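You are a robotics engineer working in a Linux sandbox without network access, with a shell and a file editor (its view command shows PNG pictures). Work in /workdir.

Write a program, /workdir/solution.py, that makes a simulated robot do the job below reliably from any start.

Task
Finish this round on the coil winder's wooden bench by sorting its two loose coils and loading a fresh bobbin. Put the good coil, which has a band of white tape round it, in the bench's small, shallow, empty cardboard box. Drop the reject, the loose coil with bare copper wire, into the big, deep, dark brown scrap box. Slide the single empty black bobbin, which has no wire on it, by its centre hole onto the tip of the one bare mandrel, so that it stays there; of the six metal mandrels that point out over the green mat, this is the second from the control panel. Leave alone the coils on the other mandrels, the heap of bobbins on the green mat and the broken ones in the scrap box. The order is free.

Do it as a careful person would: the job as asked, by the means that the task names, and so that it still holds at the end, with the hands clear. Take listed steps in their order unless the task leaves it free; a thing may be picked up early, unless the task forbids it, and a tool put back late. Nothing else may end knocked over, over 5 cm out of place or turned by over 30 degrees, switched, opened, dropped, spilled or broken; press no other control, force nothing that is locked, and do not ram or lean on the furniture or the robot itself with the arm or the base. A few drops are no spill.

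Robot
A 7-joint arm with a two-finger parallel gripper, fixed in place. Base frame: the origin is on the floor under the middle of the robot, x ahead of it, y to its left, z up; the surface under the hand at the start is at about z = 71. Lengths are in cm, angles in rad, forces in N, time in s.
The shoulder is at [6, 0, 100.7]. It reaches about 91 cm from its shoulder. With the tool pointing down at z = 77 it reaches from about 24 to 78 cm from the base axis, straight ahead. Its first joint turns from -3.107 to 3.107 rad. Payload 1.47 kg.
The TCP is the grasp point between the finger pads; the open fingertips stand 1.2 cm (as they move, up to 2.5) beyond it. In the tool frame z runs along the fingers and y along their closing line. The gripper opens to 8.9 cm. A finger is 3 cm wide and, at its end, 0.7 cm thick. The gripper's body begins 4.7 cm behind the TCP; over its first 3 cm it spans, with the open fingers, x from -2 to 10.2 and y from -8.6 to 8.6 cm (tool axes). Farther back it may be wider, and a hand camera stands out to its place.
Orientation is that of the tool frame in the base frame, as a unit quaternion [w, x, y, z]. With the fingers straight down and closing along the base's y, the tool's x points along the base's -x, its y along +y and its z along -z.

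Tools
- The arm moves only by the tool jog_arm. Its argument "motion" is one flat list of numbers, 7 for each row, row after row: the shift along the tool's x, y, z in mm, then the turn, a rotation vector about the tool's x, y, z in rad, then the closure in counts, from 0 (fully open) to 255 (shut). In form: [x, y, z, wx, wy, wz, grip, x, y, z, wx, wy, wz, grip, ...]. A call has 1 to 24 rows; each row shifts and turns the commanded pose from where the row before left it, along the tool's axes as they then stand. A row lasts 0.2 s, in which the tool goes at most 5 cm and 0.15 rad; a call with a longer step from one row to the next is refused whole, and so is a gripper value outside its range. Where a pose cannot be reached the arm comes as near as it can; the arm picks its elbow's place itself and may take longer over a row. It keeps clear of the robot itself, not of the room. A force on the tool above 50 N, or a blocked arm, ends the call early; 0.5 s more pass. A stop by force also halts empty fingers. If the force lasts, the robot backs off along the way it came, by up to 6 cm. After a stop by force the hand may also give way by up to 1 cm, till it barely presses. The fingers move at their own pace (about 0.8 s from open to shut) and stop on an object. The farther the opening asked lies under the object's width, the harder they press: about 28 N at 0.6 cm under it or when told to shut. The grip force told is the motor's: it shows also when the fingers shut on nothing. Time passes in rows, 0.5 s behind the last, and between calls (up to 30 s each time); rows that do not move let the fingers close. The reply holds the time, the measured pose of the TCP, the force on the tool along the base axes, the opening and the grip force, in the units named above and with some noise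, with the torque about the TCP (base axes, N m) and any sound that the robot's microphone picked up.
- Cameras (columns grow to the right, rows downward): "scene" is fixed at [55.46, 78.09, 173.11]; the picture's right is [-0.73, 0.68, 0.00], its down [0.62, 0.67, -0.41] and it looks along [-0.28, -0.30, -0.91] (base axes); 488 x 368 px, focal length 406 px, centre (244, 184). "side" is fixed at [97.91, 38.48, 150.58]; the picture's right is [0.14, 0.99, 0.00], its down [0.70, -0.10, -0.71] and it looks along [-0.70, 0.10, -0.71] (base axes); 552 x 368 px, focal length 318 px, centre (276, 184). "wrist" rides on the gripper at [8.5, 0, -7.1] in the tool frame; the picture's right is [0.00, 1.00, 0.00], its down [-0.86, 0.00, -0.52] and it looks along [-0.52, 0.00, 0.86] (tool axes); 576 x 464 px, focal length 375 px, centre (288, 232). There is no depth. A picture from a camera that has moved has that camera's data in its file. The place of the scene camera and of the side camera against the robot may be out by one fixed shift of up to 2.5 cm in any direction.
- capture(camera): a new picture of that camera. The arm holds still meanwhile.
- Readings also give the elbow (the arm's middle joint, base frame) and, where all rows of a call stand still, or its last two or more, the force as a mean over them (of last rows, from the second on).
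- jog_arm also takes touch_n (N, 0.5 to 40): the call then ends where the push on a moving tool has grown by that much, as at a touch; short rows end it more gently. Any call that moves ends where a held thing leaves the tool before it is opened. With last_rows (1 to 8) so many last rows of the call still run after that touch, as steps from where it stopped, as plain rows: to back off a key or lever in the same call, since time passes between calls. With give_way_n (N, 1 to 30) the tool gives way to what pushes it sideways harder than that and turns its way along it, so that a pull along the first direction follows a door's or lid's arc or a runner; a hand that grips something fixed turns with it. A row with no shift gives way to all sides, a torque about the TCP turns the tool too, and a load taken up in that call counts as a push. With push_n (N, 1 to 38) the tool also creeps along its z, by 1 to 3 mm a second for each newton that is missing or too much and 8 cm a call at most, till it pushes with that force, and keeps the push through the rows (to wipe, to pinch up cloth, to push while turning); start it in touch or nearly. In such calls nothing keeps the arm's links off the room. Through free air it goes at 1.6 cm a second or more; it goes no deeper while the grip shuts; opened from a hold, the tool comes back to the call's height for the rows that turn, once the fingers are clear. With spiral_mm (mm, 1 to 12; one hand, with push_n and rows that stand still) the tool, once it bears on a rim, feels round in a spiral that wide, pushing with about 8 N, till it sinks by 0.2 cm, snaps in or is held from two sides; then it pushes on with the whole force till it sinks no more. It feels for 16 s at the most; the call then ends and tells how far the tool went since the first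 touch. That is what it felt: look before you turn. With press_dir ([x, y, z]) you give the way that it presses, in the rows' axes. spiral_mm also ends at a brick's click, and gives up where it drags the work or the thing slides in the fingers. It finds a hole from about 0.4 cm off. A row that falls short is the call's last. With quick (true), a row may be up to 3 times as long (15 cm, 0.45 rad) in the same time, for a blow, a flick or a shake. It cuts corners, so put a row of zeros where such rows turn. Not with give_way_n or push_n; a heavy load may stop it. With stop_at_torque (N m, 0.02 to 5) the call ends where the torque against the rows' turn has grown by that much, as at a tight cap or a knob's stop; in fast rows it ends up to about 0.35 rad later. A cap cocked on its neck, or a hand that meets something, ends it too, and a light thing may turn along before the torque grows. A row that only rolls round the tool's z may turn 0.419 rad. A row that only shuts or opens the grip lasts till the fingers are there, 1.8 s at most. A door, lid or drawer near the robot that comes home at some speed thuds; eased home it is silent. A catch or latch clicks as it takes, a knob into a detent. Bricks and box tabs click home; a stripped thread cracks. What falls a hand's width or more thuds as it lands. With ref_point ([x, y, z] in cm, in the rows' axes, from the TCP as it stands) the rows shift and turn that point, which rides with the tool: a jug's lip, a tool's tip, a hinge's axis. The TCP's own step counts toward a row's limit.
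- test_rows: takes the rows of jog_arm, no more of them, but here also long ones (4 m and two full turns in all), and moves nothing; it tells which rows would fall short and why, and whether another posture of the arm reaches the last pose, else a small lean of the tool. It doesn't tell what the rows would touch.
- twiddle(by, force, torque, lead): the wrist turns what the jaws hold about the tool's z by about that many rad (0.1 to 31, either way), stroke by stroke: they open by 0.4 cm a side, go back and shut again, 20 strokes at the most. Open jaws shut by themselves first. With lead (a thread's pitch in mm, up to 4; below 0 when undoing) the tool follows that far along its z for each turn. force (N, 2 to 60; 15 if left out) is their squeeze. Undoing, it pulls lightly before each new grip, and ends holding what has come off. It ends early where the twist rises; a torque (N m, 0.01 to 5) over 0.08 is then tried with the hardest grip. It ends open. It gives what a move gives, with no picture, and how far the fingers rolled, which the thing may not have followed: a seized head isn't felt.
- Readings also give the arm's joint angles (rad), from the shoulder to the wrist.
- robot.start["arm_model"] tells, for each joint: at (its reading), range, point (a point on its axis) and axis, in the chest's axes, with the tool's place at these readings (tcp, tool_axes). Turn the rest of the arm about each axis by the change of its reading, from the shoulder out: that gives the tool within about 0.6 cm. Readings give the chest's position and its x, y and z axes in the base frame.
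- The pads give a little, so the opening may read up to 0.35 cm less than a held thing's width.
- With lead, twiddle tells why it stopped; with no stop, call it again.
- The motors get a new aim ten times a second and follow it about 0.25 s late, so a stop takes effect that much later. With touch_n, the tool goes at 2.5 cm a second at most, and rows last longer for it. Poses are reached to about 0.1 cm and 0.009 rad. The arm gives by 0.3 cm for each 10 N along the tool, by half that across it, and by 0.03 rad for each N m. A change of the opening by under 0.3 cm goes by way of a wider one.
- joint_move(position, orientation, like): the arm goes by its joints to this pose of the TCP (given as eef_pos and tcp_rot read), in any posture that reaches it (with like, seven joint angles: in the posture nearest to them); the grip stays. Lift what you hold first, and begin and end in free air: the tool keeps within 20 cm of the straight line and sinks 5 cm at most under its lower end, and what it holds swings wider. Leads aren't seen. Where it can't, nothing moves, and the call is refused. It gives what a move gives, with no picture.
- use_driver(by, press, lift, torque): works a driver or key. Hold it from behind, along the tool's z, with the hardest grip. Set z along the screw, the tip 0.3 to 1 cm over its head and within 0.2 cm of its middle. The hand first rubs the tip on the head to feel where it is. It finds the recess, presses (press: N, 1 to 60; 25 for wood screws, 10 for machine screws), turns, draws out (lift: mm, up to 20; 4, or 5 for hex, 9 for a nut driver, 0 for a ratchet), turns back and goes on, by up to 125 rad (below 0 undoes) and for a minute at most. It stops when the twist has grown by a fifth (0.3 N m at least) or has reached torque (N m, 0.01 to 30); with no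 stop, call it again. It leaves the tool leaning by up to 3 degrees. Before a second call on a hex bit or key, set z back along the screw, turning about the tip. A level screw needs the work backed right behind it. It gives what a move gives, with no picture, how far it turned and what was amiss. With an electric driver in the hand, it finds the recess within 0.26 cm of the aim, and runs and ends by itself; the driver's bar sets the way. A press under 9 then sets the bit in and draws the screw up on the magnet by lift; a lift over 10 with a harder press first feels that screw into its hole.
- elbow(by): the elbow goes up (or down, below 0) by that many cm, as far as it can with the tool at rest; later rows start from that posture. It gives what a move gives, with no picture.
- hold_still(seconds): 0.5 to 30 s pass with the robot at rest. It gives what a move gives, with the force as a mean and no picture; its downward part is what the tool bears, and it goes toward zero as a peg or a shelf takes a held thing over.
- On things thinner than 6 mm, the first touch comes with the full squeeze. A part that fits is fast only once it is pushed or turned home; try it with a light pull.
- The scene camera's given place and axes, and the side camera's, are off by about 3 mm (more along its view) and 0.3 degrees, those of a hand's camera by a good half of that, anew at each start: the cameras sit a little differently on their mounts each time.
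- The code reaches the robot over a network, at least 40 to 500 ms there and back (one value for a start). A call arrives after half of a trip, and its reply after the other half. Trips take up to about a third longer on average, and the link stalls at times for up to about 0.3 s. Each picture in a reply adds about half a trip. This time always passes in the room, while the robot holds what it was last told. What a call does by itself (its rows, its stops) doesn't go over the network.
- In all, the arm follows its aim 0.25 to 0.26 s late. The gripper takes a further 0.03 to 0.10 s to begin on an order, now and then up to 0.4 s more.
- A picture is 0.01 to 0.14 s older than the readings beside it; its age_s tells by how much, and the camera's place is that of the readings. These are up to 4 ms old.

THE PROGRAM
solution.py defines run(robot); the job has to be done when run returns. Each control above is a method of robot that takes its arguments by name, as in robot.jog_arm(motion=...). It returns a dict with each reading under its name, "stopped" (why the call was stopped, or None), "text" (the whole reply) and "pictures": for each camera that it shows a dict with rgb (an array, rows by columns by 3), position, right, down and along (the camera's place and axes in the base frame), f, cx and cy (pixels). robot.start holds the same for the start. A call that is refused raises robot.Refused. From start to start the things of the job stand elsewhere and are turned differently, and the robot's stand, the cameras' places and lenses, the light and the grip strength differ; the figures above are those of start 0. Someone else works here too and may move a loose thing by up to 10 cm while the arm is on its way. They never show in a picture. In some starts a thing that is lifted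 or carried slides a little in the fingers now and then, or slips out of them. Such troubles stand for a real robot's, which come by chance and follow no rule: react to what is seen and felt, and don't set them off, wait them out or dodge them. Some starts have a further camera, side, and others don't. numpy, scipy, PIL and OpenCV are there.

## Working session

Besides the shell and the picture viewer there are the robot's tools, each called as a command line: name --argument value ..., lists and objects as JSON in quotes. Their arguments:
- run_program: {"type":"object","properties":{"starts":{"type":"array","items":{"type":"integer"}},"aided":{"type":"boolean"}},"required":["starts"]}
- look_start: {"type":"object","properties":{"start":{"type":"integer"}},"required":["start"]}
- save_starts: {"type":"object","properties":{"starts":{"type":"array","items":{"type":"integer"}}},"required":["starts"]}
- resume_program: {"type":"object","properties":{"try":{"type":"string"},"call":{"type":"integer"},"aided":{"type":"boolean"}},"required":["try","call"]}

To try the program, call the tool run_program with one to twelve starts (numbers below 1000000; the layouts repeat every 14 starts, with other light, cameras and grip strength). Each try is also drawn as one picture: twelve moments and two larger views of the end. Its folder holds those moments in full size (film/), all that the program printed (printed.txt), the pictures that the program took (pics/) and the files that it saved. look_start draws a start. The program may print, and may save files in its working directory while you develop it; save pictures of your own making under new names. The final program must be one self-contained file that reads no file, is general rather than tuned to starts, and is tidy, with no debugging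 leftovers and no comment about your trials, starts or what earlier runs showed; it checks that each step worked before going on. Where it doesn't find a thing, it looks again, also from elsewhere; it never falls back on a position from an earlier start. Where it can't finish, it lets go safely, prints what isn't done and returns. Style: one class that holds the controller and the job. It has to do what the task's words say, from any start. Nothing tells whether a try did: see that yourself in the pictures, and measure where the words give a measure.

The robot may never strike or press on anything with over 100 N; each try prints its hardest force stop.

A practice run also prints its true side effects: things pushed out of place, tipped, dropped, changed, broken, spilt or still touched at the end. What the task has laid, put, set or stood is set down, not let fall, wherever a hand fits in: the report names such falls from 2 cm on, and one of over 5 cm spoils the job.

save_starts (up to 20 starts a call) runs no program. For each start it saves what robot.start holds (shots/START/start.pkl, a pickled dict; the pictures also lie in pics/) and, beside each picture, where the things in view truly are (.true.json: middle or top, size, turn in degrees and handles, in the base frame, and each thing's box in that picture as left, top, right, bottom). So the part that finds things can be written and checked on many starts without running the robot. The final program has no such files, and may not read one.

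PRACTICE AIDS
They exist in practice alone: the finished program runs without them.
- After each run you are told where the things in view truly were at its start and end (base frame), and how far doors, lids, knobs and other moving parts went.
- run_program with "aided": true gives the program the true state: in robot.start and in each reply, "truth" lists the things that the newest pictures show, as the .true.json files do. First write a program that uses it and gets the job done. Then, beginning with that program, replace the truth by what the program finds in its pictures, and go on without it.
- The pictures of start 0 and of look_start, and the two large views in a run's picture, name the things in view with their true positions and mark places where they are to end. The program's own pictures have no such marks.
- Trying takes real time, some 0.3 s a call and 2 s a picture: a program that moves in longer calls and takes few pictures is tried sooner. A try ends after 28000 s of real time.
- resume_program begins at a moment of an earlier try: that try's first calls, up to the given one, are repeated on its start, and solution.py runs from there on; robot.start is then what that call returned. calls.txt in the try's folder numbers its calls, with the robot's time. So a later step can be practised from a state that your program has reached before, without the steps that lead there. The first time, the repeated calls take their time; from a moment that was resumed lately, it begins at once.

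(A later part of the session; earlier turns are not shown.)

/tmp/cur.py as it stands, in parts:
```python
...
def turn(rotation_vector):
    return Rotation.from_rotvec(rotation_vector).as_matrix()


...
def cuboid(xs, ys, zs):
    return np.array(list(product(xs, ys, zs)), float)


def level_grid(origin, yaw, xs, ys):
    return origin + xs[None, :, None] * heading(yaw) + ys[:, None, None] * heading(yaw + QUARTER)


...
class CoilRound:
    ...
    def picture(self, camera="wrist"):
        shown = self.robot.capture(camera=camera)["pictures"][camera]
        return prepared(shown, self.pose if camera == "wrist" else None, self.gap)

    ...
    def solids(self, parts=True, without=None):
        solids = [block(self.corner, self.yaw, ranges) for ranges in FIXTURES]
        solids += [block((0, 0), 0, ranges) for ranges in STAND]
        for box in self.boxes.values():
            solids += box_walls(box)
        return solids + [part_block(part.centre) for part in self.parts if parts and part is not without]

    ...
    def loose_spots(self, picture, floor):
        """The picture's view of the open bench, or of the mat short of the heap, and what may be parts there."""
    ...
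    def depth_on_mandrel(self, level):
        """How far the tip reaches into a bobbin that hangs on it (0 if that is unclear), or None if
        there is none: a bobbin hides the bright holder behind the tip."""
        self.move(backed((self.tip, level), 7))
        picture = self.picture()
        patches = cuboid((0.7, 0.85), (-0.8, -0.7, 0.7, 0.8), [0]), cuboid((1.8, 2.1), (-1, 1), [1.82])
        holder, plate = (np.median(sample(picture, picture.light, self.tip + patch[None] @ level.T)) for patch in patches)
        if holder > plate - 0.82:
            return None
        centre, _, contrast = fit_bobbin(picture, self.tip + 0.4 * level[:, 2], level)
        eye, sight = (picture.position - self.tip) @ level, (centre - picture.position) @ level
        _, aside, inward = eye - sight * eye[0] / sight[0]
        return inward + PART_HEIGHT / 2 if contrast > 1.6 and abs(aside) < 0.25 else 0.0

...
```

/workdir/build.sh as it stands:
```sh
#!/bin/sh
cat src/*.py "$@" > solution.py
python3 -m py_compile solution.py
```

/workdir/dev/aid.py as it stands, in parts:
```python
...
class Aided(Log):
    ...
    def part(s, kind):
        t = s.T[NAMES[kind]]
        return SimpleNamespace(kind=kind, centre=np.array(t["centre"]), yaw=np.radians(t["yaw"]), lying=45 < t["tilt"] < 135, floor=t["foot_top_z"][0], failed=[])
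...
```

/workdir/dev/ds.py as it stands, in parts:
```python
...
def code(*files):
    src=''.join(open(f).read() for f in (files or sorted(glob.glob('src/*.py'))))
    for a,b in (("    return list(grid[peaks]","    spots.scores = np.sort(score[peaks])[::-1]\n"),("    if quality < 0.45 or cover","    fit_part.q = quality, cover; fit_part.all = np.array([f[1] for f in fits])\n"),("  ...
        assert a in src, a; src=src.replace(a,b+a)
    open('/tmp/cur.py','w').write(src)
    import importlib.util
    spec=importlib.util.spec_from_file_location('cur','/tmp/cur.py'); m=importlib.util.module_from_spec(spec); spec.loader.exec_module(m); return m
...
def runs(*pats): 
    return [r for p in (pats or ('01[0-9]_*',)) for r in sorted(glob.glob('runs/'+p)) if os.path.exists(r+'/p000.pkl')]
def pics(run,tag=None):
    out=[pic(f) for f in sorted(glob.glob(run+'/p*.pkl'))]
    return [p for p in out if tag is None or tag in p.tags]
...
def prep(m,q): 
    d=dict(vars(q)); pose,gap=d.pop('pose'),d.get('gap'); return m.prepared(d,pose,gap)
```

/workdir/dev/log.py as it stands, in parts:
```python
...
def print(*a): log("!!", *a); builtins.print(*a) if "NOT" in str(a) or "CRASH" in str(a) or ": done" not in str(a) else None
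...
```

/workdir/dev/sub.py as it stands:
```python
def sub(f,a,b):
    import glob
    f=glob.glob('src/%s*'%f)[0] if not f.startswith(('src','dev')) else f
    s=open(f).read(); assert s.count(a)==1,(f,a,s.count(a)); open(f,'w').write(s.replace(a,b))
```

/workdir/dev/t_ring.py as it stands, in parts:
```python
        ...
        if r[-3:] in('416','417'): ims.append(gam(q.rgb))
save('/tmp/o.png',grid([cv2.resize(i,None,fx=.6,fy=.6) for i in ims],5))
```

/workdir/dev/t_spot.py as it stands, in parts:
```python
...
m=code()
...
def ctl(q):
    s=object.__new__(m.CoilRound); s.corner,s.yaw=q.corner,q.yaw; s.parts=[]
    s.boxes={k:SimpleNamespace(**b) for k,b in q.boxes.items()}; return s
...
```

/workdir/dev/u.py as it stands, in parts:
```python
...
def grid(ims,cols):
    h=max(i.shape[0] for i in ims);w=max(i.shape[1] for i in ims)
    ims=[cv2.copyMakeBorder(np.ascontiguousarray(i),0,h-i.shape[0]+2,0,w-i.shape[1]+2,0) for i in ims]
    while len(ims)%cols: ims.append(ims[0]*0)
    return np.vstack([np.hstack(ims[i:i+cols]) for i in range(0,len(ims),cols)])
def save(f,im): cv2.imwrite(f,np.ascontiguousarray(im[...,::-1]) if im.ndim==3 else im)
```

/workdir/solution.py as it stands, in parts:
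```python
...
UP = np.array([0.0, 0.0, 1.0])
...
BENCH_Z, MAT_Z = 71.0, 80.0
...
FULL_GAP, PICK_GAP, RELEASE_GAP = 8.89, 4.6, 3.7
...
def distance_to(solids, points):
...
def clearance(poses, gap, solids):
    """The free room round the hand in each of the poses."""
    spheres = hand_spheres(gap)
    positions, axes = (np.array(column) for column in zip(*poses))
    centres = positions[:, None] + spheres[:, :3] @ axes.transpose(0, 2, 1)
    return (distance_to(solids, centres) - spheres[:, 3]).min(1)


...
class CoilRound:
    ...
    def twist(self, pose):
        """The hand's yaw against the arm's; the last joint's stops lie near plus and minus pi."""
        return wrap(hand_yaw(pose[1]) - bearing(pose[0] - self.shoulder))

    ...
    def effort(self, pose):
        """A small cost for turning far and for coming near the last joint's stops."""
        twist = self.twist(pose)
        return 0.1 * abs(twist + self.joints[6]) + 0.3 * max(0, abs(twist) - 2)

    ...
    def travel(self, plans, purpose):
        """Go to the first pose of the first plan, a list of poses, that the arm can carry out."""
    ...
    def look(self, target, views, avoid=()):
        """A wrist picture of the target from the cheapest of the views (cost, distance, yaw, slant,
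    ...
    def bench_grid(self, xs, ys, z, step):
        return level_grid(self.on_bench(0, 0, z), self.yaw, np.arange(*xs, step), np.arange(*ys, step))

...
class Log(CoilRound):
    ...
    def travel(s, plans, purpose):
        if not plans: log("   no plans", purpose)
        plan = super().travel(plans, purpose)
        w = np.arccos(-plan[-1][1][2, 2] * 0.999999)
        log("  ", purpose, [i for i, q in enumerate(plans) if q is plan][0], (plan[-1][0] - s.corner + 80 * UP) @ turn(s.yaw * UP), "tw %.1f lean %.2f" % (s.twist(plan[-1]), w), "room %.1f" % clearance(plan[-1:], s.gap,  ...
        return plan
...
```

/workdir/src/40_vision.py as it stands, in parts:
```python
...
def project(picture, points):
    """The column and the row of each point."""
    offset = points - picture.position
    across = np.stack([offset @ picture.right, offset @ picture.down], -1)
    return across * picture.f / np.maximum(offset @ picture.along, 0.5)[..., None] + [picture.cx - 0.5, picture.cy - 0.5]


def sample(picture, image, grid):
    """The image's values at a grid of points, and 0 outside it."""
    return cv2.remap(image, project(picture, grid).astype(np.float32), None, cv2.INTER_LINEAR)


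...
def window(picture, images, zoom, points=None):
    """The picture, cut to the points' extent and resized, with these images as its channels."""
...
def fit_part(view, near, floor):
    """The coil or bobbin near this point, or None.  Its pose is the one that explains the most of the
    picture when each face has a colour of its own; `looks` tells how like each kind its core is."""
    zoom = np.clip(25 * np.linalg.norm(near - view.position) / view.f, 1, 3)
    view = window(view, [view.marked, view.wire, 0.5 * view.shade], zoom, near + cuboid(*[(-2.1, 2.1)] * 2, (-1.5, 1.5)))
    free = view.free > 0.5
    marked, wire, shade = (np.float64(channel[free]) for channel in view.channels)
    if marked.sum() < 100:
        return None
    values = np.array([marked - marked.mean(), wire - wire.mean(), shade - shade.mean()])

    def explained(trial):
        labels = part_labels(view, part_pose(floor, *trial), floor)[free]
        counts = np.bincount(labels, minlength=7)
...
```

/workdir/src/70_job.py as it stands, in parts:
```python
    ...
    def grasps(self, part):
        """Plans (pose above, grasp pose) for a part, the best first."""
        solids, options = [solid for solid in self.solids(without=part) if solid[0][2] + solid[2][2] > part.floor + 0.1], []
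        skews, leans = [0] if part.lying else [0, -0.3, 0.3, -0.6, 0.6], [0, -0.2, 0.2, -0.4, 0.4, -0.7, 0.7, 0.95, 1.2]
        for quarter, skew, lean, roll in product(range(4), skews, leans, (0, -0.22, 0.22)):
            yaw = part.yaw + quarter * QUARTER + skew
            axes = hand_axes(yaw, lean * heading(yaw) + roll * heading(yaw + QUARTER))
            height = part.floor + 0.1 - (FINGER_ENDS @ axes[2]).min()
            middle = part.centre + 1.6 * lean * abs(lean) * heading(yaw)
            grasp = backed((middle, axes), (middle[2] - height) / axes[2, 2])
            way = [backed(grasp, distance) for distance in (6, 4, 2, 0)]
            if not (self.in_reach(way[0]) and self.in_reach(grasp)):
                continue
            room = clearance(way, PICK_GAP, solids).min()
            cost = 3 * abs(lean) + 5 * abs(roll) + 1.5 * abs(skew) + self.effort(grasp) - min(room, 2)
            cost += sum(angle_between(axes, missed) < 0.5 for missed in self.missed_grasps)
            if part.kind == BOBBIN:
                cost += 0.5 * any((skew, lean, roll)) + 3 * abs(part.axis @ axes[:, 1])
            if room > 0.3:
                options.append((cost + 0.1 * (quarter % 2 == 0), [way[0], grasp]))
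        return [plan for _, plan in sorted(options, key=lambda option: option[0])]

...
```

run_program --starts '[402,405,406,407]'

```text
start 402: the program ran to its end; ended at 585 s after 277 calls; force stops 0; side effects: none; picture: runs/029_start402/film.png
truly, at the start (base frame, cm): taped coil middle [52.7, 43.6, 71.9], turned 130.0 degrees; empty packing box middle [41.8, 18.0, 74.5], turned 123.0 degrees; loosely wound reject coil middle [35.6, 39.7, 71.9], turned 54.0 degrees; brown scrap box middle [34.8, 68.9, 78.0], turned 39.0 degrees; empty bobbin middle [30.7, 31.3, 71.9], turned -91.0 degrees; second side A mandrel top [58.2, 54.6, 94.1], turned -45.0 degrees; wound coil middle [65.3, 47.5, 93.7], turned -45.0 degrees; wound coil middle [72.4, 40.5, 93.7], turned -45.0 degrees; tape strip middle [62.0, 38.0, 80.0], turned -41.0 degrees; tape strip middle [63.1, 37.0, 80.0], turned -41.0 degrees; tape strip middle [61.1, 39.1, 80.0], turned -41.0 degrees; tape strip middle [60.1, 40.2, 80.0], turned -41.0 degrees; tape strip middle [64.3, 36.1, 80.0], turned -41.0 degrees; tape strip middle [59.1, 41.2, 80.0], turned -41.0 degrees; tape strip middle [57.9, 42.2, 80.0], turned -42.0 degrees; tape strip middle [65.2, 35.1, 80.0], turned -42.0 degrees
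truly, at the end (base frame, cm): taped coil middle [58.6, 48.8, 72.2], turned 130.0 degrees; empty packing box middle [41.8, 18.0, 74.5], turned 123.0 degrees; loosely wound reject coil middle [36.1, 66.2, 72.3], turned 104.0 degrees; brown scrap box middle [34.8, 68.9, 78.0], turned 39.0 degrees; empty bobbin middle [58.3, 54.7, 93.7], turned 44.0 degrees; second side A mandrel top [58.2, 54.6, 94.1], turned -45.0 degrees; wound coil middle [51.2, 61.7, 93.7], turned -45.0 degrees; wound coil middle [65.3, 47.5, 93.7], turned -45.0 degrees
truly, parts that move: tape strip length turns from 0 (shut) to 110 (open) degrees: -0.1 at the start, -0.1 to -0.1 on the way, -0.1 at the end; emergency stop knob slides from 0 (shut) to 7 (open) mm: 0 at the start, 0 to 0 on the way, 0 at the end; turret clamp lever turns from 0 (shut) to 55 (open) degrees: -0 at the start, -0 to -0 on the way, -0 at the end; yellow reset button slides from 0 (shut) to 4 (open) mm: -0 at the start, -0 to -0 on the way, -0 at the end; red stop button slides from 0 (shut) to 4 (open) mm: -0 at the start, -0 to -0 on the way, -0 at the end; green start button slides from 0 (shut) to 4 (open) mm: -0 at the start, -0 to -0 on the way, -0 at the end; tape strip length turns from 0 (shut) to 110 (open) degrees: -0.1 at the start, -0.1 to -0.1 on the way, -0.1 at the end; tape strip length turns from 0 (shut) to 110 (open) degrees: 0.1 at the start, 0.1 to 0.1 on the way, 0.1 at the end
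good coil: the part slipped out of the fingers
the good coil is nowhere in sight
reject coil: the part slipped out of the fingers
empty bobbin: the part slipped out of the fingers
good coil: NOT DONE

start 405: the program ran to its end; ended at 1123 s after 592 calls; force stops 0; side effects: reject coil on the floor; picture: runs/029_start405/film.png
truly, at the start (base frame, cm): taped coil middle [34.8, 41.3, 71.9], turned 136.0 degrees; empty packing box middle [50.6, 34.0, 74.5], turned 7.0 degrees; loosely wound reject coil middle [12.6, 35.6, 71.9], turned 23.0 degrees; brown scrap box middle [6.4, 55.6, 78.0], turned -105.0 degrees; empty bobbin middle [26.2, 32.3, 71.9], turned 40.0 degrees; second side A mandrel top [32.6, 74.8, 94.1], turned 0.0 degrees
truly, at the end (base frame, cm): taped coil middle [45.5, 64.2, 72.3], turned -180.0 degrees; empty packing box middle [50.6, 34.0, 74.5], turned 7.0 degrees; loosely wound reject coil middle [4.0, 95.1, 0.9], turned 108.0 degrees; brown scrap box middle [6.4, 55.6, 78.0], turned -105.0 degrees; empty bobbin middle [32.6, 74.9, 93.7], turned 90.0 degrees; second side A mandrel top [32.6, 74.8, 94.1], turned 0.0 degrees; broken bobbin middle [9.0, 48.7, 72.3], turned -29.0 degrees; wound coil middle [22.6, 74.8, 93.7], turned 0.0 degrees; broken bobbin middle [8.8, 54.1, 72.3], turned -69.0 degrees; tape strip middle [47.0, 65.7, 80.0], turned 4.0 degrees; tape strip middle [48.5, 65.7, 80.0], turned 4.0 degrees; tape strip length middle [46.9, 66.9, 80.0], turned to -0.1 degrees (shut 0.0, open 110.0); wound coil middle [42.6, 74.8, 93.7], turned 0.0 degrees; tape strip length middle [45.4, 68.3, 80.0], turned to 0.1 degrees (shut 0.0, open 110.0); tape strip middle [49.9, 66.0, 80.0], turned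 4.0 degrees; tape strip length middle [48.4, 67.0, 80.0], turned to -0.1 degrees (shut 0.0, open 110.0)
truly, parts that move: tape strip length turns from 0 (shut) to 110 (open) degrees: -0.1 at the start, -0.1 to -0.1 on the way, -0.1 at the end; tape strip length turns from 0 (shut) to 110 (open) degrees: -0.1 at the start, -0.1 to -0.1 on the way, -0.1 at the end; tape strip length turns from 0 (shut) to 110 (open) degrees: -0.1 at the start, -0.1 to -0.1 on the way, -0.1 at the end; tape strip length turns from 0 (shut) to 110 (open) degrees: -0.1 at the start, -0.1 to -0.1 on the way, -0.1 at the end; tape strip length turns from 0 (shut) to 110 (open) degrees: -0.1 at the start, -0.1 to -0.1 on the way, -0.1 at the end; tape strip length turns from 0 (shut) to 110 (open) degrees: -0.1 at the start, -0.1 to -0.1 on the way, -0.1 at the end; tape strip length turns from 0 (shut) to 110 (open) degrees: -0.1 at the start, -0.1 to -0.1 on the way, -0.1 at the end; tape strip length turns from 0 (shut) to 110 (open) degrees: 0.1 at the start, 0.1 to 0.1 on the way, 0.1 at the end
good coil: the part slipped out of the fingers
good coil: no clear way to the good coil
good coil: no clear way to the good coil
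good coil: no clear way to the good coil
good coil: no clear way to the good coil
good coil: no clear way to the good coil
good coil: no clear way to the good coil
good coil: no clear way to the good coil
good coil: no clear way to the good coil
good coil: no clear way to the good coil
good coil: no clear way to the good coil
good coil: no clear way to the good coil
reject coil: the part slipped out of the fingers
the reject coil is nowhere in sight
empty bobbin: the part slipped out of the fingers
good coil: NOT DONE
reject coil: NOT DONE

start 406: the program ran to its end; ended at 416 s after 233 calls; force stops 0; side effects: none; picture: runs/029_start406/film.png
truly, at the start (base frame, cm): taped coil middle [37.8, 61.4, 71.9], turned -130.0 degrees; empty packing box middle [62.8, 42.0, 74.5], turned 169.0 degrees; loosely wound reject coil middle [20.6, 49.4, 71.9], turned 113.0 degrees; brown scrap box middle [10.2, 72.2, 78.0], turned -97.0 degrees; empty bobbin middle [32.7, 40.2, 71.9], turned 53.0 degrees; second side A mandrel top [37.6, 79.8, 94.1], turned 0.0 degrees
truly, at the end (base frame, cm): taped coil middle [74.4, 40.6, 72.3], turned -27.0 degrees; empty packing box middle [70.8, 39.4, 74.5], turned 168.0 degrees; loosely wound reject coil middle [5.6, 74.8, 72.3], turned -75.0 degrees; brown scrap box middle [10.2, 72.2, 78.0], turned -97.0 degrees; empty bobbin middle [37.6, 79.9, 93.7], turned 0.0 degrees; second side A mandrel top [37.6, 79.8, 94.1], turned 0.0 degrees; tape strip middle [38.8, 70.7, 80.0], turned 3.0 degrees; tape strip middle [28.7, 70.7, 80.0], turned 4.0 degrees; tape strip middle [41.8, 70.6, 80.0], turned 3.0 degrees; tape strip middle [46.1, 70.7, 80.0], turned 3.0 degrees; wound coil middle [27.6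, 79.8, 93.7], turned 0.0 degrees; tape strip middle [52.0, 70.7, 80.0], turned 4.0 degrees; tape strip middle [53.5, 70.7, 80.0], turned 4.0 degrees; wound coil middle [47.6, 79.8, 93.7], turned 0.0 degrees
truly, parts that move: tape strip length turns from 0 (shut) to 110 (open) degrees: -0.1 at the start, -0.1 to 0.1 on the way, 0.1 at the end; tape strip length turns from 0 (shut) to 110 (open) degrees: -0.1 at the start, -0.1 to -0.1 on the way, -0.1 at the end; tape strip length turns from 0 (shut) to 110 (open) degrees: -0.1 at the start, -0.1 to -0.1 on the way, -0.1 at the end; tape strip length turns from 0 (shut) to 110 (open) degrees: -0.1 at the start, -0.1 to -0.1 on the way, -0.1 at the end; emergency stop knob slides from 0 (shut) to 7 (open) mm: 0 at the start, 0 to 0 on the way, 0 at the end; yellow reset button slides from 0 (shut) to 4 (open) mm: -0 at the start, -0 to -0 on the way, -0 at the end; turret clamp lever turns from 0 (shut) to 55 (open) degrees: -0 at the start, -0 to -0 on the way, -0 at the end; red stop button slides from 0 (shut) to 4 (open) mm: -0 at the start, -0 to -0 on the way, -0 at the end
good coil: the part slipped out of the fingers
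reject coil: the part slipped out of the fingers
empty bobbin: the part slipped out of the fingers

start 407: the program ran to its end; ended at 516 s after 258 calls; force stops 0; side effects: none; picture: runs/029_start407/film.png
truly, at the start (base frame, cm): taped coil middle [41.1, 49.0, 71.9], turned -30.0 degrees; empty packing box middle [60.3, 36.4, 74.5], turned -128.0 degrees; loosely wound reject coil middle [30.2, 43.3, 71.9], turned 140.0 degrees; brown scrap box middle [3.8, 57.6, 78.0], turned 70.0 degrees; empty bobbin middle [34.8, 27.7, 71.9], turned -7.0 degrees; second side A mandrel top [37.6, 74.8, 94.1], turned 0.0 degrees; emergency stop knob middle [-0.5, 76.0, 94.6], slid to 0.0 (shut 0.0, open 0.7); yellow reset button middle [3.7, 78.0, 93.5], slid to -0.0 (shut 0.0, open 0.4); broken bobbin middle [10.1, 58.8, 72.3], turned 66.0 degrees; broken bobbin middle [1.5, 59.2, 72.3], turned 106.0 degrees; red stop button middle [7.9, 79.1, 93.3], slid to -0.0 (shut 0.0, open 0.4); turret clamp lever middle [18.0, 77.2, 91.4], turned to -0.0 degrees (shut 0.0, open 55.0); wound coil middle [27.6, 74.8, 93.7], turned 0.0 degrees; green start button middle [12.5, 80.4, 93.1], slid to -0.0 (shut 0.0, open 0.4); broken bobbin middle [1.7, 64.6, 72.3], turned 146.0 degrees; tape strip middle [28.7, 65.7, 80.0], turned 4.0 degrees
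truly, at the end (base frame, cm): taped coil middle [59.9, 36.4, 72.3], turned -106.0 degrees; empty packing box middle [60.3, 36.4, 74.5], turned -128.0 degrees; loosely wound reject coil middle [4.8, 54.0, 72.3], turned 138.0 degrees; brown scrap box middle [3.8, 57.6, 78.0], turned 70.0 degrees; empty bobbin middle [37.6, 74.9, 93.7], turned 90.0 degrees; second side A mandrel top [37.6, 74.8, 94.1], turned 0.0 degrees; tape strip middle [38.8, 65.7, 80.0], turned 3.0 degrees; tape strip middle [41.8, 65.6, 80.0], turned 3.0 degrees; tape strip middle [46.1, 65.7, 80.0], turned 3.0 degrees; wound coil middle [27.6, 74.8, 93.7], turned 0.0 degrees; tape strip middle [52.0, 65.7, 80.0], turned 4.0 degrees; tape strip middle [53.5, 65.7, 80.0], turned 4.0 degrees; wound coil middle [47.6, 74.8, 93.7], turned 0.0 degrees
truly, parts that move: emergency stop knob slides from 0 (shut) to 7 (open) mm: 0 at the start, 0 to 0 on the way, 0 at the end; yellow reset button slides from 0 (shut) to 4 (open) mm: -0 at the start, -0 to -0 on the way, -0 at the end; red stop button slides from 0 (shut) to 4 (open) mm: -0 at the start, -0 to -0 on the way, -0 at the end; turret clamp lever turns from 0 (shut) to 55 (open) degrees: -0 at the start, -0 to -0 on the way, -0 at the end; green start button slides from 0 (shut) to 4 (open) mm: -0 at the start, -0 to -0 on the way, -0 at the end; tape strip length turns from 0 (shut) to 110 (open) degrees: -0.1 at the start, -0.1 to -0.1 on the way, -0.1 at the end; tape strip length turns from 0 (shut) to 110 (open) degrees: -0.1 at the start, -0.1 to -0.1 on the way, -0.1 at the end; tape strip length turns from 0 (shut) to 110 (open) degrees: -0.1 at the start, -0.1 to -0.1 on the way, -0.1 at the end
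good coil: the part slipped out of the fingers
reject coil: no clear way into the scrap box
reject coil: the part slipped out of the fingers
empty bobbin: the part slipped out of the fingers
```

```bash
cd /workdir; python3 - <<'E'
import sys; sys.path.insert(0,'dev')
from t_spot import *
ims=[]
for r in runs('025_*','018_*'):
    P=pics(r); n=P[4]; best=None
    grid_=m.level_grid(np.r_[n.corner[:2],71.5],n.yaw,np.arange(20,56,0.1),np.arange(12,-8,-0.1))
    q=min(P[1:4],key=lambda q:np.linalg.norm(m.project(prep(m,q),grid_[100,180])-[288,200])); p=prep(m,q)
    im=m.sample(p,gam(q.rgb),grid_).copy()
    cv2.rectangle(im,(80,20),(280,140),(255,0,0),1); cv2.putText(im,r[-3:],(2,12),0,0.5,(255,255,0)); ims.append(im)
save('/tmp/o.png',grid(ims,4))
E
```

```text
(no output)
```

View /tmp/o.png

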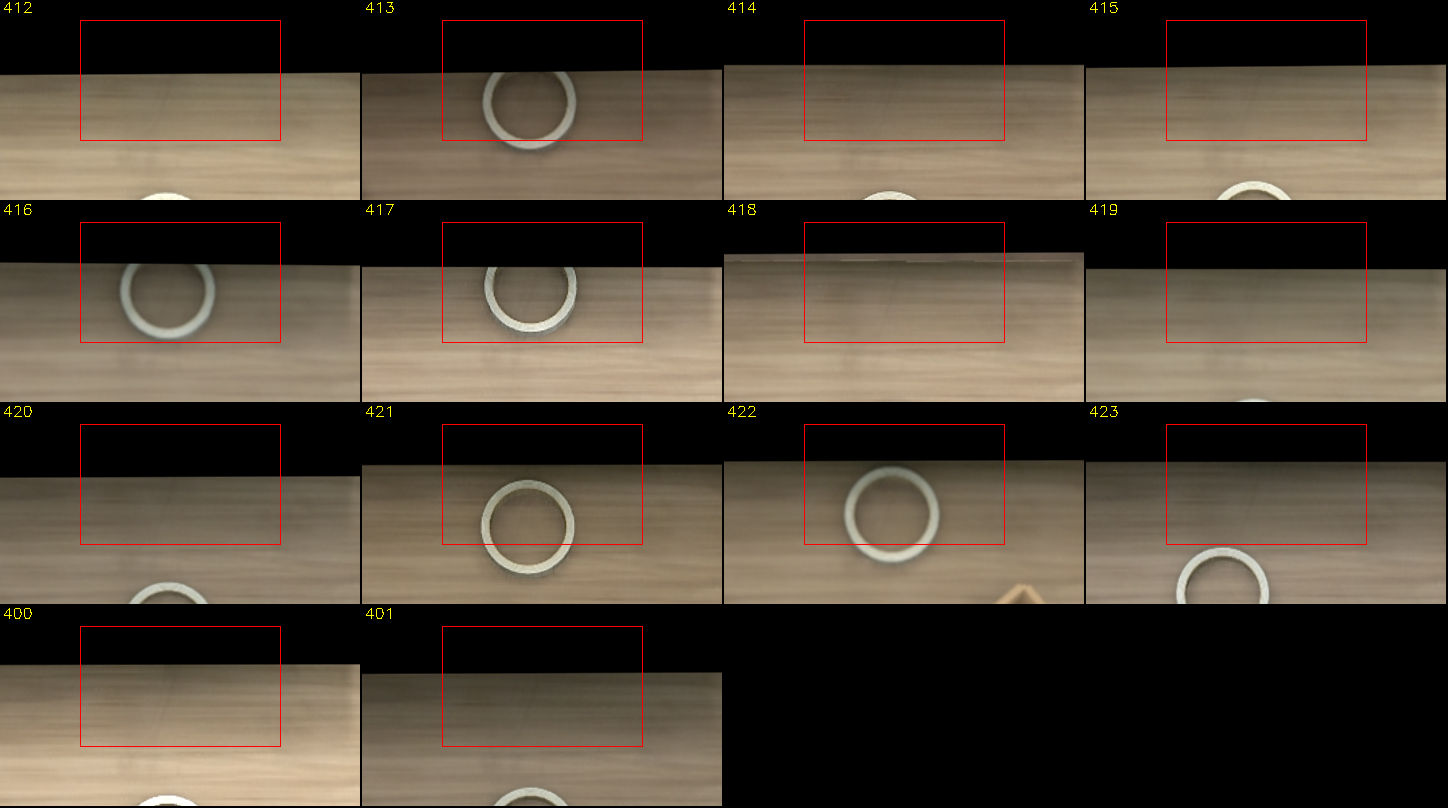

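```bash
cd /workdir; python3 - <<'E'
import sys; sys.path.insert(0,'dev')
from sub import sub
sub('10',"    ((28, 48), (-2, 10), (71, 72.5)),  # the roll of tape under it\n","")
E
cat > dev/t_q.py <<'E'
import sys; sys.path.insert(0,'dev')
from t_spot import *
from multiprocessing import Pool
def one(r):
    out=[]
    for q in pics(r)[:60]:
        if q.corner is None or not ('look_aslant' in q.tags or 'pick' in q.tags): continue
        s=ctl(q); p=prep(m,q)
        for floor in (71.,80.):
            v,S=s.loose_spots(p,floor)
            for x in S:
                if np.linalg.norm(x-p.position)>34 or np.linalg.norm(m.project(p,x)-[288,300])>110: continue
                b=(x-q.corner)@m.turn(q.yaw*m.UP); m.fit_part.q=(0,0)
                t=m.fit_part(v,x,floor); out.append((round(m.fit_part.q[0],2),round(m.fit_part.q[1],2),r[5:],q.file[-8:-4],floor,b[:2].round(),t and t.lying,'pick' in q.tags))
    return out
cv2.setNumThreads(1)
with Pool(os.cpu_count()) as P: R=sum(P.map(one,runs(*sys.argv[1:])),[])
R.sort(key=lambda x:x[0]); print(len(R))
for x in R[:24]: print(*x)
E
nproc; OMP_NUM_THREADS=1 timeout 570 python3 dev/t_q.py '029_*' '026_*' '025_start41[67]'
```

```text
2
131
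0.34 0.58 025_start417 p006 71.0 [40.  4.] None False
0.36 0.44 025_start417 p006 71.0 [32.  4.] None False
0.66 0.97 029_start402 p040 71.0 [ 10. -21.] False True
0.76 0.87 029_start406 p030 71.0 [ 12. -13.] True True
0.77 0.2 029_start402 p028 71.0 [16.  5.] None False
0.77 0.74 029_start402 p040 71.0 [ 10. -26.] False True
0.77 0.75 029_start405 p028 71.0 [26.  0.] True False
0.77 0.74 029_start405 p042 71.0 [26.  0.] True False
0.77 0.74 029_start405 p056 71.0 [26.  0.] True False
0.77 0.74 026_start410 p016 80.0 [ 6. 10.] None True
0.78 0.75 029_start405 p014 71.0 [26.  0.] True False
0.78 0.75 029_start405 p021 71.0 [26.  0.] True False
0.78 0.75 029_start405 p035 71.0 [26.  0.] True False
0.78 0.75 029_start405 p049 71.0 [26.  0.] True False
0.8 0.98 026_start409 p036 71.0 [  3. -14.] False False
0.83 0.88 029_start405 p004 71.0 [ 15. -24.] False False
0.83 0.75 026_start409 p030 80.0 [13.  7.] False True
0.83 0.98 025_start416 p006 71.0 [  9. -26.] False False
0.84 0.75 026_start408 p019 80.0 [13.  4.] False False
0.84 0.98 025_start416 p005 71.0 [  7. -17.] False False
0.85 0.94 029_start402 p006 71.0 [16. -1.] False False
0.85 0.72 026_start408 p020 80.0 [13.  4.] False True
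0.86 0.95 029_start406 p005 71.0 [13. -8.] False False
0.86 0.94 029_start406 p015 71.0 [15. -9.] False False
```

```bash
cd /workdir; grep -A12 "p015" runs/026_start410/log.txt | cut -c1-140; python3 dev/t_ov.py 026_start410 m15 m16 029_start402 40 28
```

```text
  p015 picture look_aslant inspect
   .fit_part [26.48 78.49 80.95] 24 ly0 [0. 0. 1.]
   to the empty bobbin 0 [ 7.09  7.68 82.99] tw -2.5 lean 0.70 room 0.4 [1.18 0.89 0.   1.18 0.79 0.72 1.81]
  p016 picture pick deliver
   .fit_part None
   to look 0 [ 2.97 -5.53 88.48] tw -0.0 lean 1.10 room 3.1 [ 0.5   0.67  0.86  1.92 -2.73  0.4   2.29]
  p017 picture look_aslant pick
   .fit_part [26.66 78.75 80.95] 23 ly0 [0. 0. 1.]
   to the empty bobbin 0 [ 7.09  7.68 82.99] tw -2.5 lean 0.70 room 0.4 [1.17 0.89 0.02 1.18 0.78 0.7  1.82]
   to the bench 0 [ 12.28 -31.71  74.53] tw -0.2 lean 0.45 room 3.5 [0.92 0.5  0.03 1.76 0.06 1.33 0.13]
   [stop 194.4] stopped in row 9: the force on the tool changed by as much a [32.01, 38.23, 74.42] 2.61
== empty bobbin t=200 calls=77 pics=18
   to look 0 [ 38.   -34.64 105.24] tw 1.0 lean 0.70 room 25.5 [ 0.36  0.28  0.05  1.62  0.73  1.06 -1.48]
m15 -0.88 [26.48 78.49 80.95] [0. 0. 1.]
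40 -0.97 [30.78 31.21 71.95] [0. 0. 1.]
```

View /tmp/o.png

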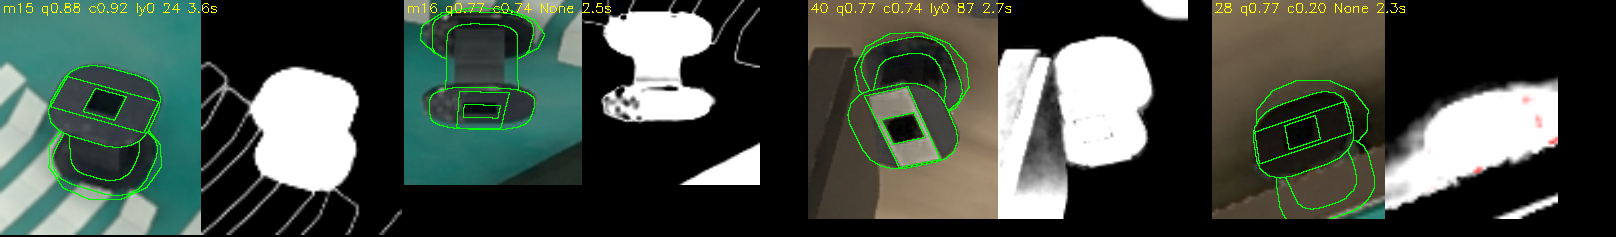

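```bash
cd /workdir; cp -r src /tmp/src_bak; python3 - <<'E'
import sys; sys.path.insert(0,'dev')
from sub import sub
sub('40',"quality < 0.45 or cover","quality < 0.55 or cover")
sub('dev/ds.py',"quality < 0.45 or cover","quality < 0.55 or cover")
sub('40','''    return across * picture.f / np.maximum(offset @ picture.along, 0.5)[..., None] + [picture.cx - 0.5, picture.cy - 0.5]
''','''    depth = np.maximum(offset @ picture.along, 0.5)[..., None]
    return across * picture.f / depth + [picture.cx - 0.5, picture.cy - 0.5]
''')
sub('40','''    view = window(view, [view.marked, view.wire, 0.5 * view.shade], zoom, near + cuboid(*[(-2.1, 2.1)] * 2, (-1.5, 1.5)))
''','''    extent = near + cuboid((-2.1, 2.1), (-2.1, 2.1), (-1.5, 1.5))
    view = window(view, [view.marked, view.wire, 0.5 * view.shade], zoom, extent)
''')
sub('60','''        holder, plate = (np.median(sample(picture, picture.light, self.tip + patch[None] @ level.T)) for patch in patches)
''','''        holder, plate = (np.median(sample(picture, picture.light, self.tip + patch[None] @ level.T))
                         for patch in patches)
''')
sub('70','''        solids, options = [solid for solid in self.solids(without=part) if solid[0][2] + solid[2][2] > part.floor + 0.1], []
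''','''        solids = [(centre, axes, half) for centre, axes, half in self.solids(without=part)
                  if centre[2] + half[2] > part.floor + 0.1]
        options = []
''')
E
awk 'length>120{print FILENAME":"FNR": "$0}' src/*.py; python3 -m pyflakes --version 2>/dev/null; python3 -m pycodestyle --version 2>/dev/null
```

```text
src/40_vision.py:270:     part = SimpleNamespace(centre=centre, axis=axes[:, 2], yaw=numbers[2], lying=len(numbers) > 3, floor=floor, looks=None)
src/70_job.py:81:         for spot, yaw in product(self.bench_grid((-4, 25), (-32, -11), BENCH_Z, 4).reshape(-1, 3), np.arange(16) * np.pi / 8):
src/70_job.py:86:                 cost = self.effort(low) + abs(tilt) * abs(self.twist(low)) + 0.03 * np.linalg.norm(low[0] - self.pose[0])
src/70_job.py:88:         *self.way_out, low = self.travel([plan for _, plan in sorted(options, key=lambda option: option[0])], "to the bench")
src/70_job.py:99:         places = level_grid(box.centre, box.yaw, *(np.linspace(-0.3, 0.3, 7) * size for size in box.inner)).reshape(-1, 3)
src/70_job.py:115:             room = np.minimum(room, clearance([(position + rise * UP, axes) for position, axes in lows], RELEASE_GAP, solids))
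```

```bash
cd /workdir; python3 - <<'E'
import sys; sys.path.insert(0,'dev')
from sub import sub
sub('20','''# ---------------------------------------------------------------- geometry

''','''# ---------------------------------------------------------------- geometry

def cheapest_first(options):
    """The choices of these (cost, choice) pairs, by rising cost."""
    return [choice for _, choice in sorted(options, key=lambda option: option[0])]


''')
sub('50','''        return [joints for _, joints in sorted(found, key=lambda option: option[0])]''','''        return cheapest_first(found)''')
sub('50','''            options.append((cost, pose))
        options.sort(key=lambda option: option[0])
        self.travel([[pose] for _, pose in options], "to look")
''','''            options.append((cost, [pose]))
        self.travel(cheapest_first(options), "to look")
''')
sub('70','''        return [plan for _, plan in sorted(options, key=lambda option: option[0])]''','''        return cheapest_first(options)''')
sub('70','''        for spot, yaw in product(self.bench_grid((-4, 25), (-32, -11), BENCH_Z, 4).reshape(-1, 3), np.arange(16) * np.pi / 8):
''','''        places = self.bench_grid((-4, 25), (-32, -11), BENCH_Z, 4).reshape(-1, 3)
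        for spot, yaw in product(places, np.arange(16) * np.pi / 8):
''')
sub('70','''                cost = self.effort(low) + abs(tilt) * abs(self.twist(low)) + 0.03 * np.linalg.norm(low[0] - self.pose[0])
                options.append((cost - 0.5 * min(distance_to(solids, spot), 11), plan))
        *self.way_out, low = self.travel([plan for _, plan in sorted(options, key=lambda option: option[0])], "to the bench")
''','''                cost = self.effort(low) + abs(tilt * self.twist(low)) + 0.03 * np.linalg.norm(low[0] - self.pose[0])
                options.append((cost - 0.5 * min(distance_to(solids, spot), 11), plan))
        *self.way_out, low = self.travel(cheapest_first(options), "to the bench")
''')
sub('70','''        places = level_grid(box.centre, box.yaw, *(np.linspace(-0.3, 0.3, 7) * size for size in box.inner)).reshape(-1, 3)
''','''        spans = (np.linspace(-0.3, 0.3, 7) * size for size in box.inner)
        places = level_grid(box.centre, box.yaw, *spans).reshape(-1, 3)
''')
sub('70','''            room = np.minimum(room, clearance([(position + rise * UP, axes) for position, axes in lows], RELEASE_GAP, solids))
''','''            poses = [(position + rise * UP, axes) for position, axes in lows]
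            room = np.minimum(room, clearance(poses, RELEASE_GAP, solids))
''')
sub('40','''    part = SimpleNamespace(centre=centre, axis=axes[:, 2], yaw=numbers[2], lying=len(numbers) > 3, floor=floor, looks=None)
''','''    part = SimpleNamespace(centre=centre, axis=axes[:, 2], yaw=numbers[2], lying=len(numbers) > 3)
    part.floor, part.looks = floor, None
''')
sub('50','''        return self.look(centre, views, avoid)


''','''        return self.look(centre, views, avoid)
''')
sub('60','''    # ------------------------------------------------------------ finding things''','''
    # ------------------------------------------------------------ finding things''')
sub('70','''
    # ------------------------------------------------------------ picking and placing''','''
    # ------------------------------------------------------------ picking and placing''')
E
./build.sh; awk 'length>120{print FILENAME":"FNR": "$0}' solution.py; python3 - <<'E'
import re,ast
s=open('/workdir/solution.py').read()
names=set(re.findall(r'^\s*def (\w+)',s,re.M))|set(re.findall(r'\b([A-Z_]{3,})\b',s))|set(re.findall(r'self\.(\w+)',s))
for n in sorted(names):
    if len(re.findall(r'\b%s\b'%n,s))<2: print('once',n)
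print(re.findall(r'\n\n\n\n',s), [m.start() for m in re.finditer(r'\n\n\n    ',s)], [s[m.start()-30:m.end()+30] for m in re.finditer(r'[^\n]\n(def |class |    def |    # ---|# ---)',s)])
E
grep -n -B3 -A2 "# -----" solution.py | head -120; wc solution.py
```

```text
once DONE
once INTER_NEAREST
once NOT
once TM_CCOEFF_NORMED
once __init__
[] [41020] ['rpness over the grid\'s mean."""\n    def scores(trials):\n        outlin']
47-MARGIN = 2.5
48-
49-
50:# ---------------------------------------------------------------- geometry
51-
52-def cheapest_first(options):
--
198-    return [(start[0] + t * shift, turn(t * spin) @ start[1]) for t in np.arange(1, count + 1) / count]
199-
200-
201:# ---------------------------------------------------------------- pictures
202-
203-def project(picture, points):
--
277-    return best, -fit.fun
278-
279-
280:# ---------------------------------------------------------------- the mat
281-
282-def mat_pattern(step):
--
323-    return fit_mat([picture], corner, yaw)
324-
325-
326:# ---------------------------------------------------------------- the boxes
327-
328-def box_outline(shape, centre, yaw):
--
369-    return max(fits, key=lambda box: box.quality)
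370-
371-
372:# ---------------------------------------------------------------- coils and bobbins
373-
374-def seen_points(picture, z):
--
477-    return part
478-
479-
480:# ---------------------------------------------------------------- the mandrel and the bobbin at it
481-
482-def strokes(*chains):
--
579-        self.lifted, self.done = set(), set()
580-        self.note(start)
581-
582:    # ------------------------------------------------------------ plain moves
583-
584-    def note(self, reply):
--
647-        shown = self.robot.capture(camera=camera)["pictures"][camera]
648-        return prepared(shown, self.pose if camera == "wrist" else None, self.gap)
649-
650:    # ------------------------------------------------------------ planned moves
651-
652-    def on_bench(self, x, y, z):
--
813-        return self.look(centre, views, avoid)
814-
815-
816:    # ------------------------------------------------------------ finding things
817-
818-    def find_bench(self):
--
966-        _, aside, inward = eye - sight * eye[0] / sight[0]
967-        return inward + PART_HEIGHT / 2 if contrast > 1.6 and abs(aside) < 0.25 else 0.0
968-
969:    # ------------------------------------------------------------ picking and placing
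970-
971-    def grasps(self, part):
--
1101-            self.measure_box(shape)
1102-        raise RuntimeError(f"the {shape.name} is not where it was")
1103-
1104:    # ------------------------------------------------------------ loading the mandrel
1105-
1106-    def face_mandrel(self):
--
1183-            self.settle(backed((self.tip, level), FINGERTIP + PART_HEIGHT - min(depth, 0.8) + 0.6))
1184-            self.press(backed((self.tip, level), FINGERTIP - 0.4), newtons)
1185-
1186:    # ------------------------------------------------------------ the job
1187-
1188-    def deliver(self, kind):
 1259  7986 64773 solution.pyTraceback (most recent call last):
  File "<stdin>", line 44, in <module>
  File "/workdir/dev/sub.py", line 4, in sub
    s=open(f).read(); assert s.count(a)==1,(f,a,s.count(a)); open(f,'w').write(s.replace(a,b))
                             ^^^^^^^^^^^^^
AssertionError: ('src/50_motion.py', '        return self.look(centre, views, avoid)\n\n\n', 0)
```

```bash
cd /workdir; python3 - <<'E'
s=open('src/60_see.py').read(); open('src/60_see.py','w').write('\n'+s.lstrip('\n'))
s=open('src/50_motion.py').read(); open('src/50_motion.py','w').write(s.rstrip('\n')+'\n')
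E
./build.sh; python3 - <<'E'
import re
s=open('/workdir/solution.py').read(); print([m.start() for m in re.finditer(r'\n\n\n    ',s)], repr(s[-60:]))
E
./build.sh dev/log.py
```

```text
[] ' \'NOT DONE\'}")\n\n\ndef run(robot):\n    CoilRound(robot).run()\n'
```

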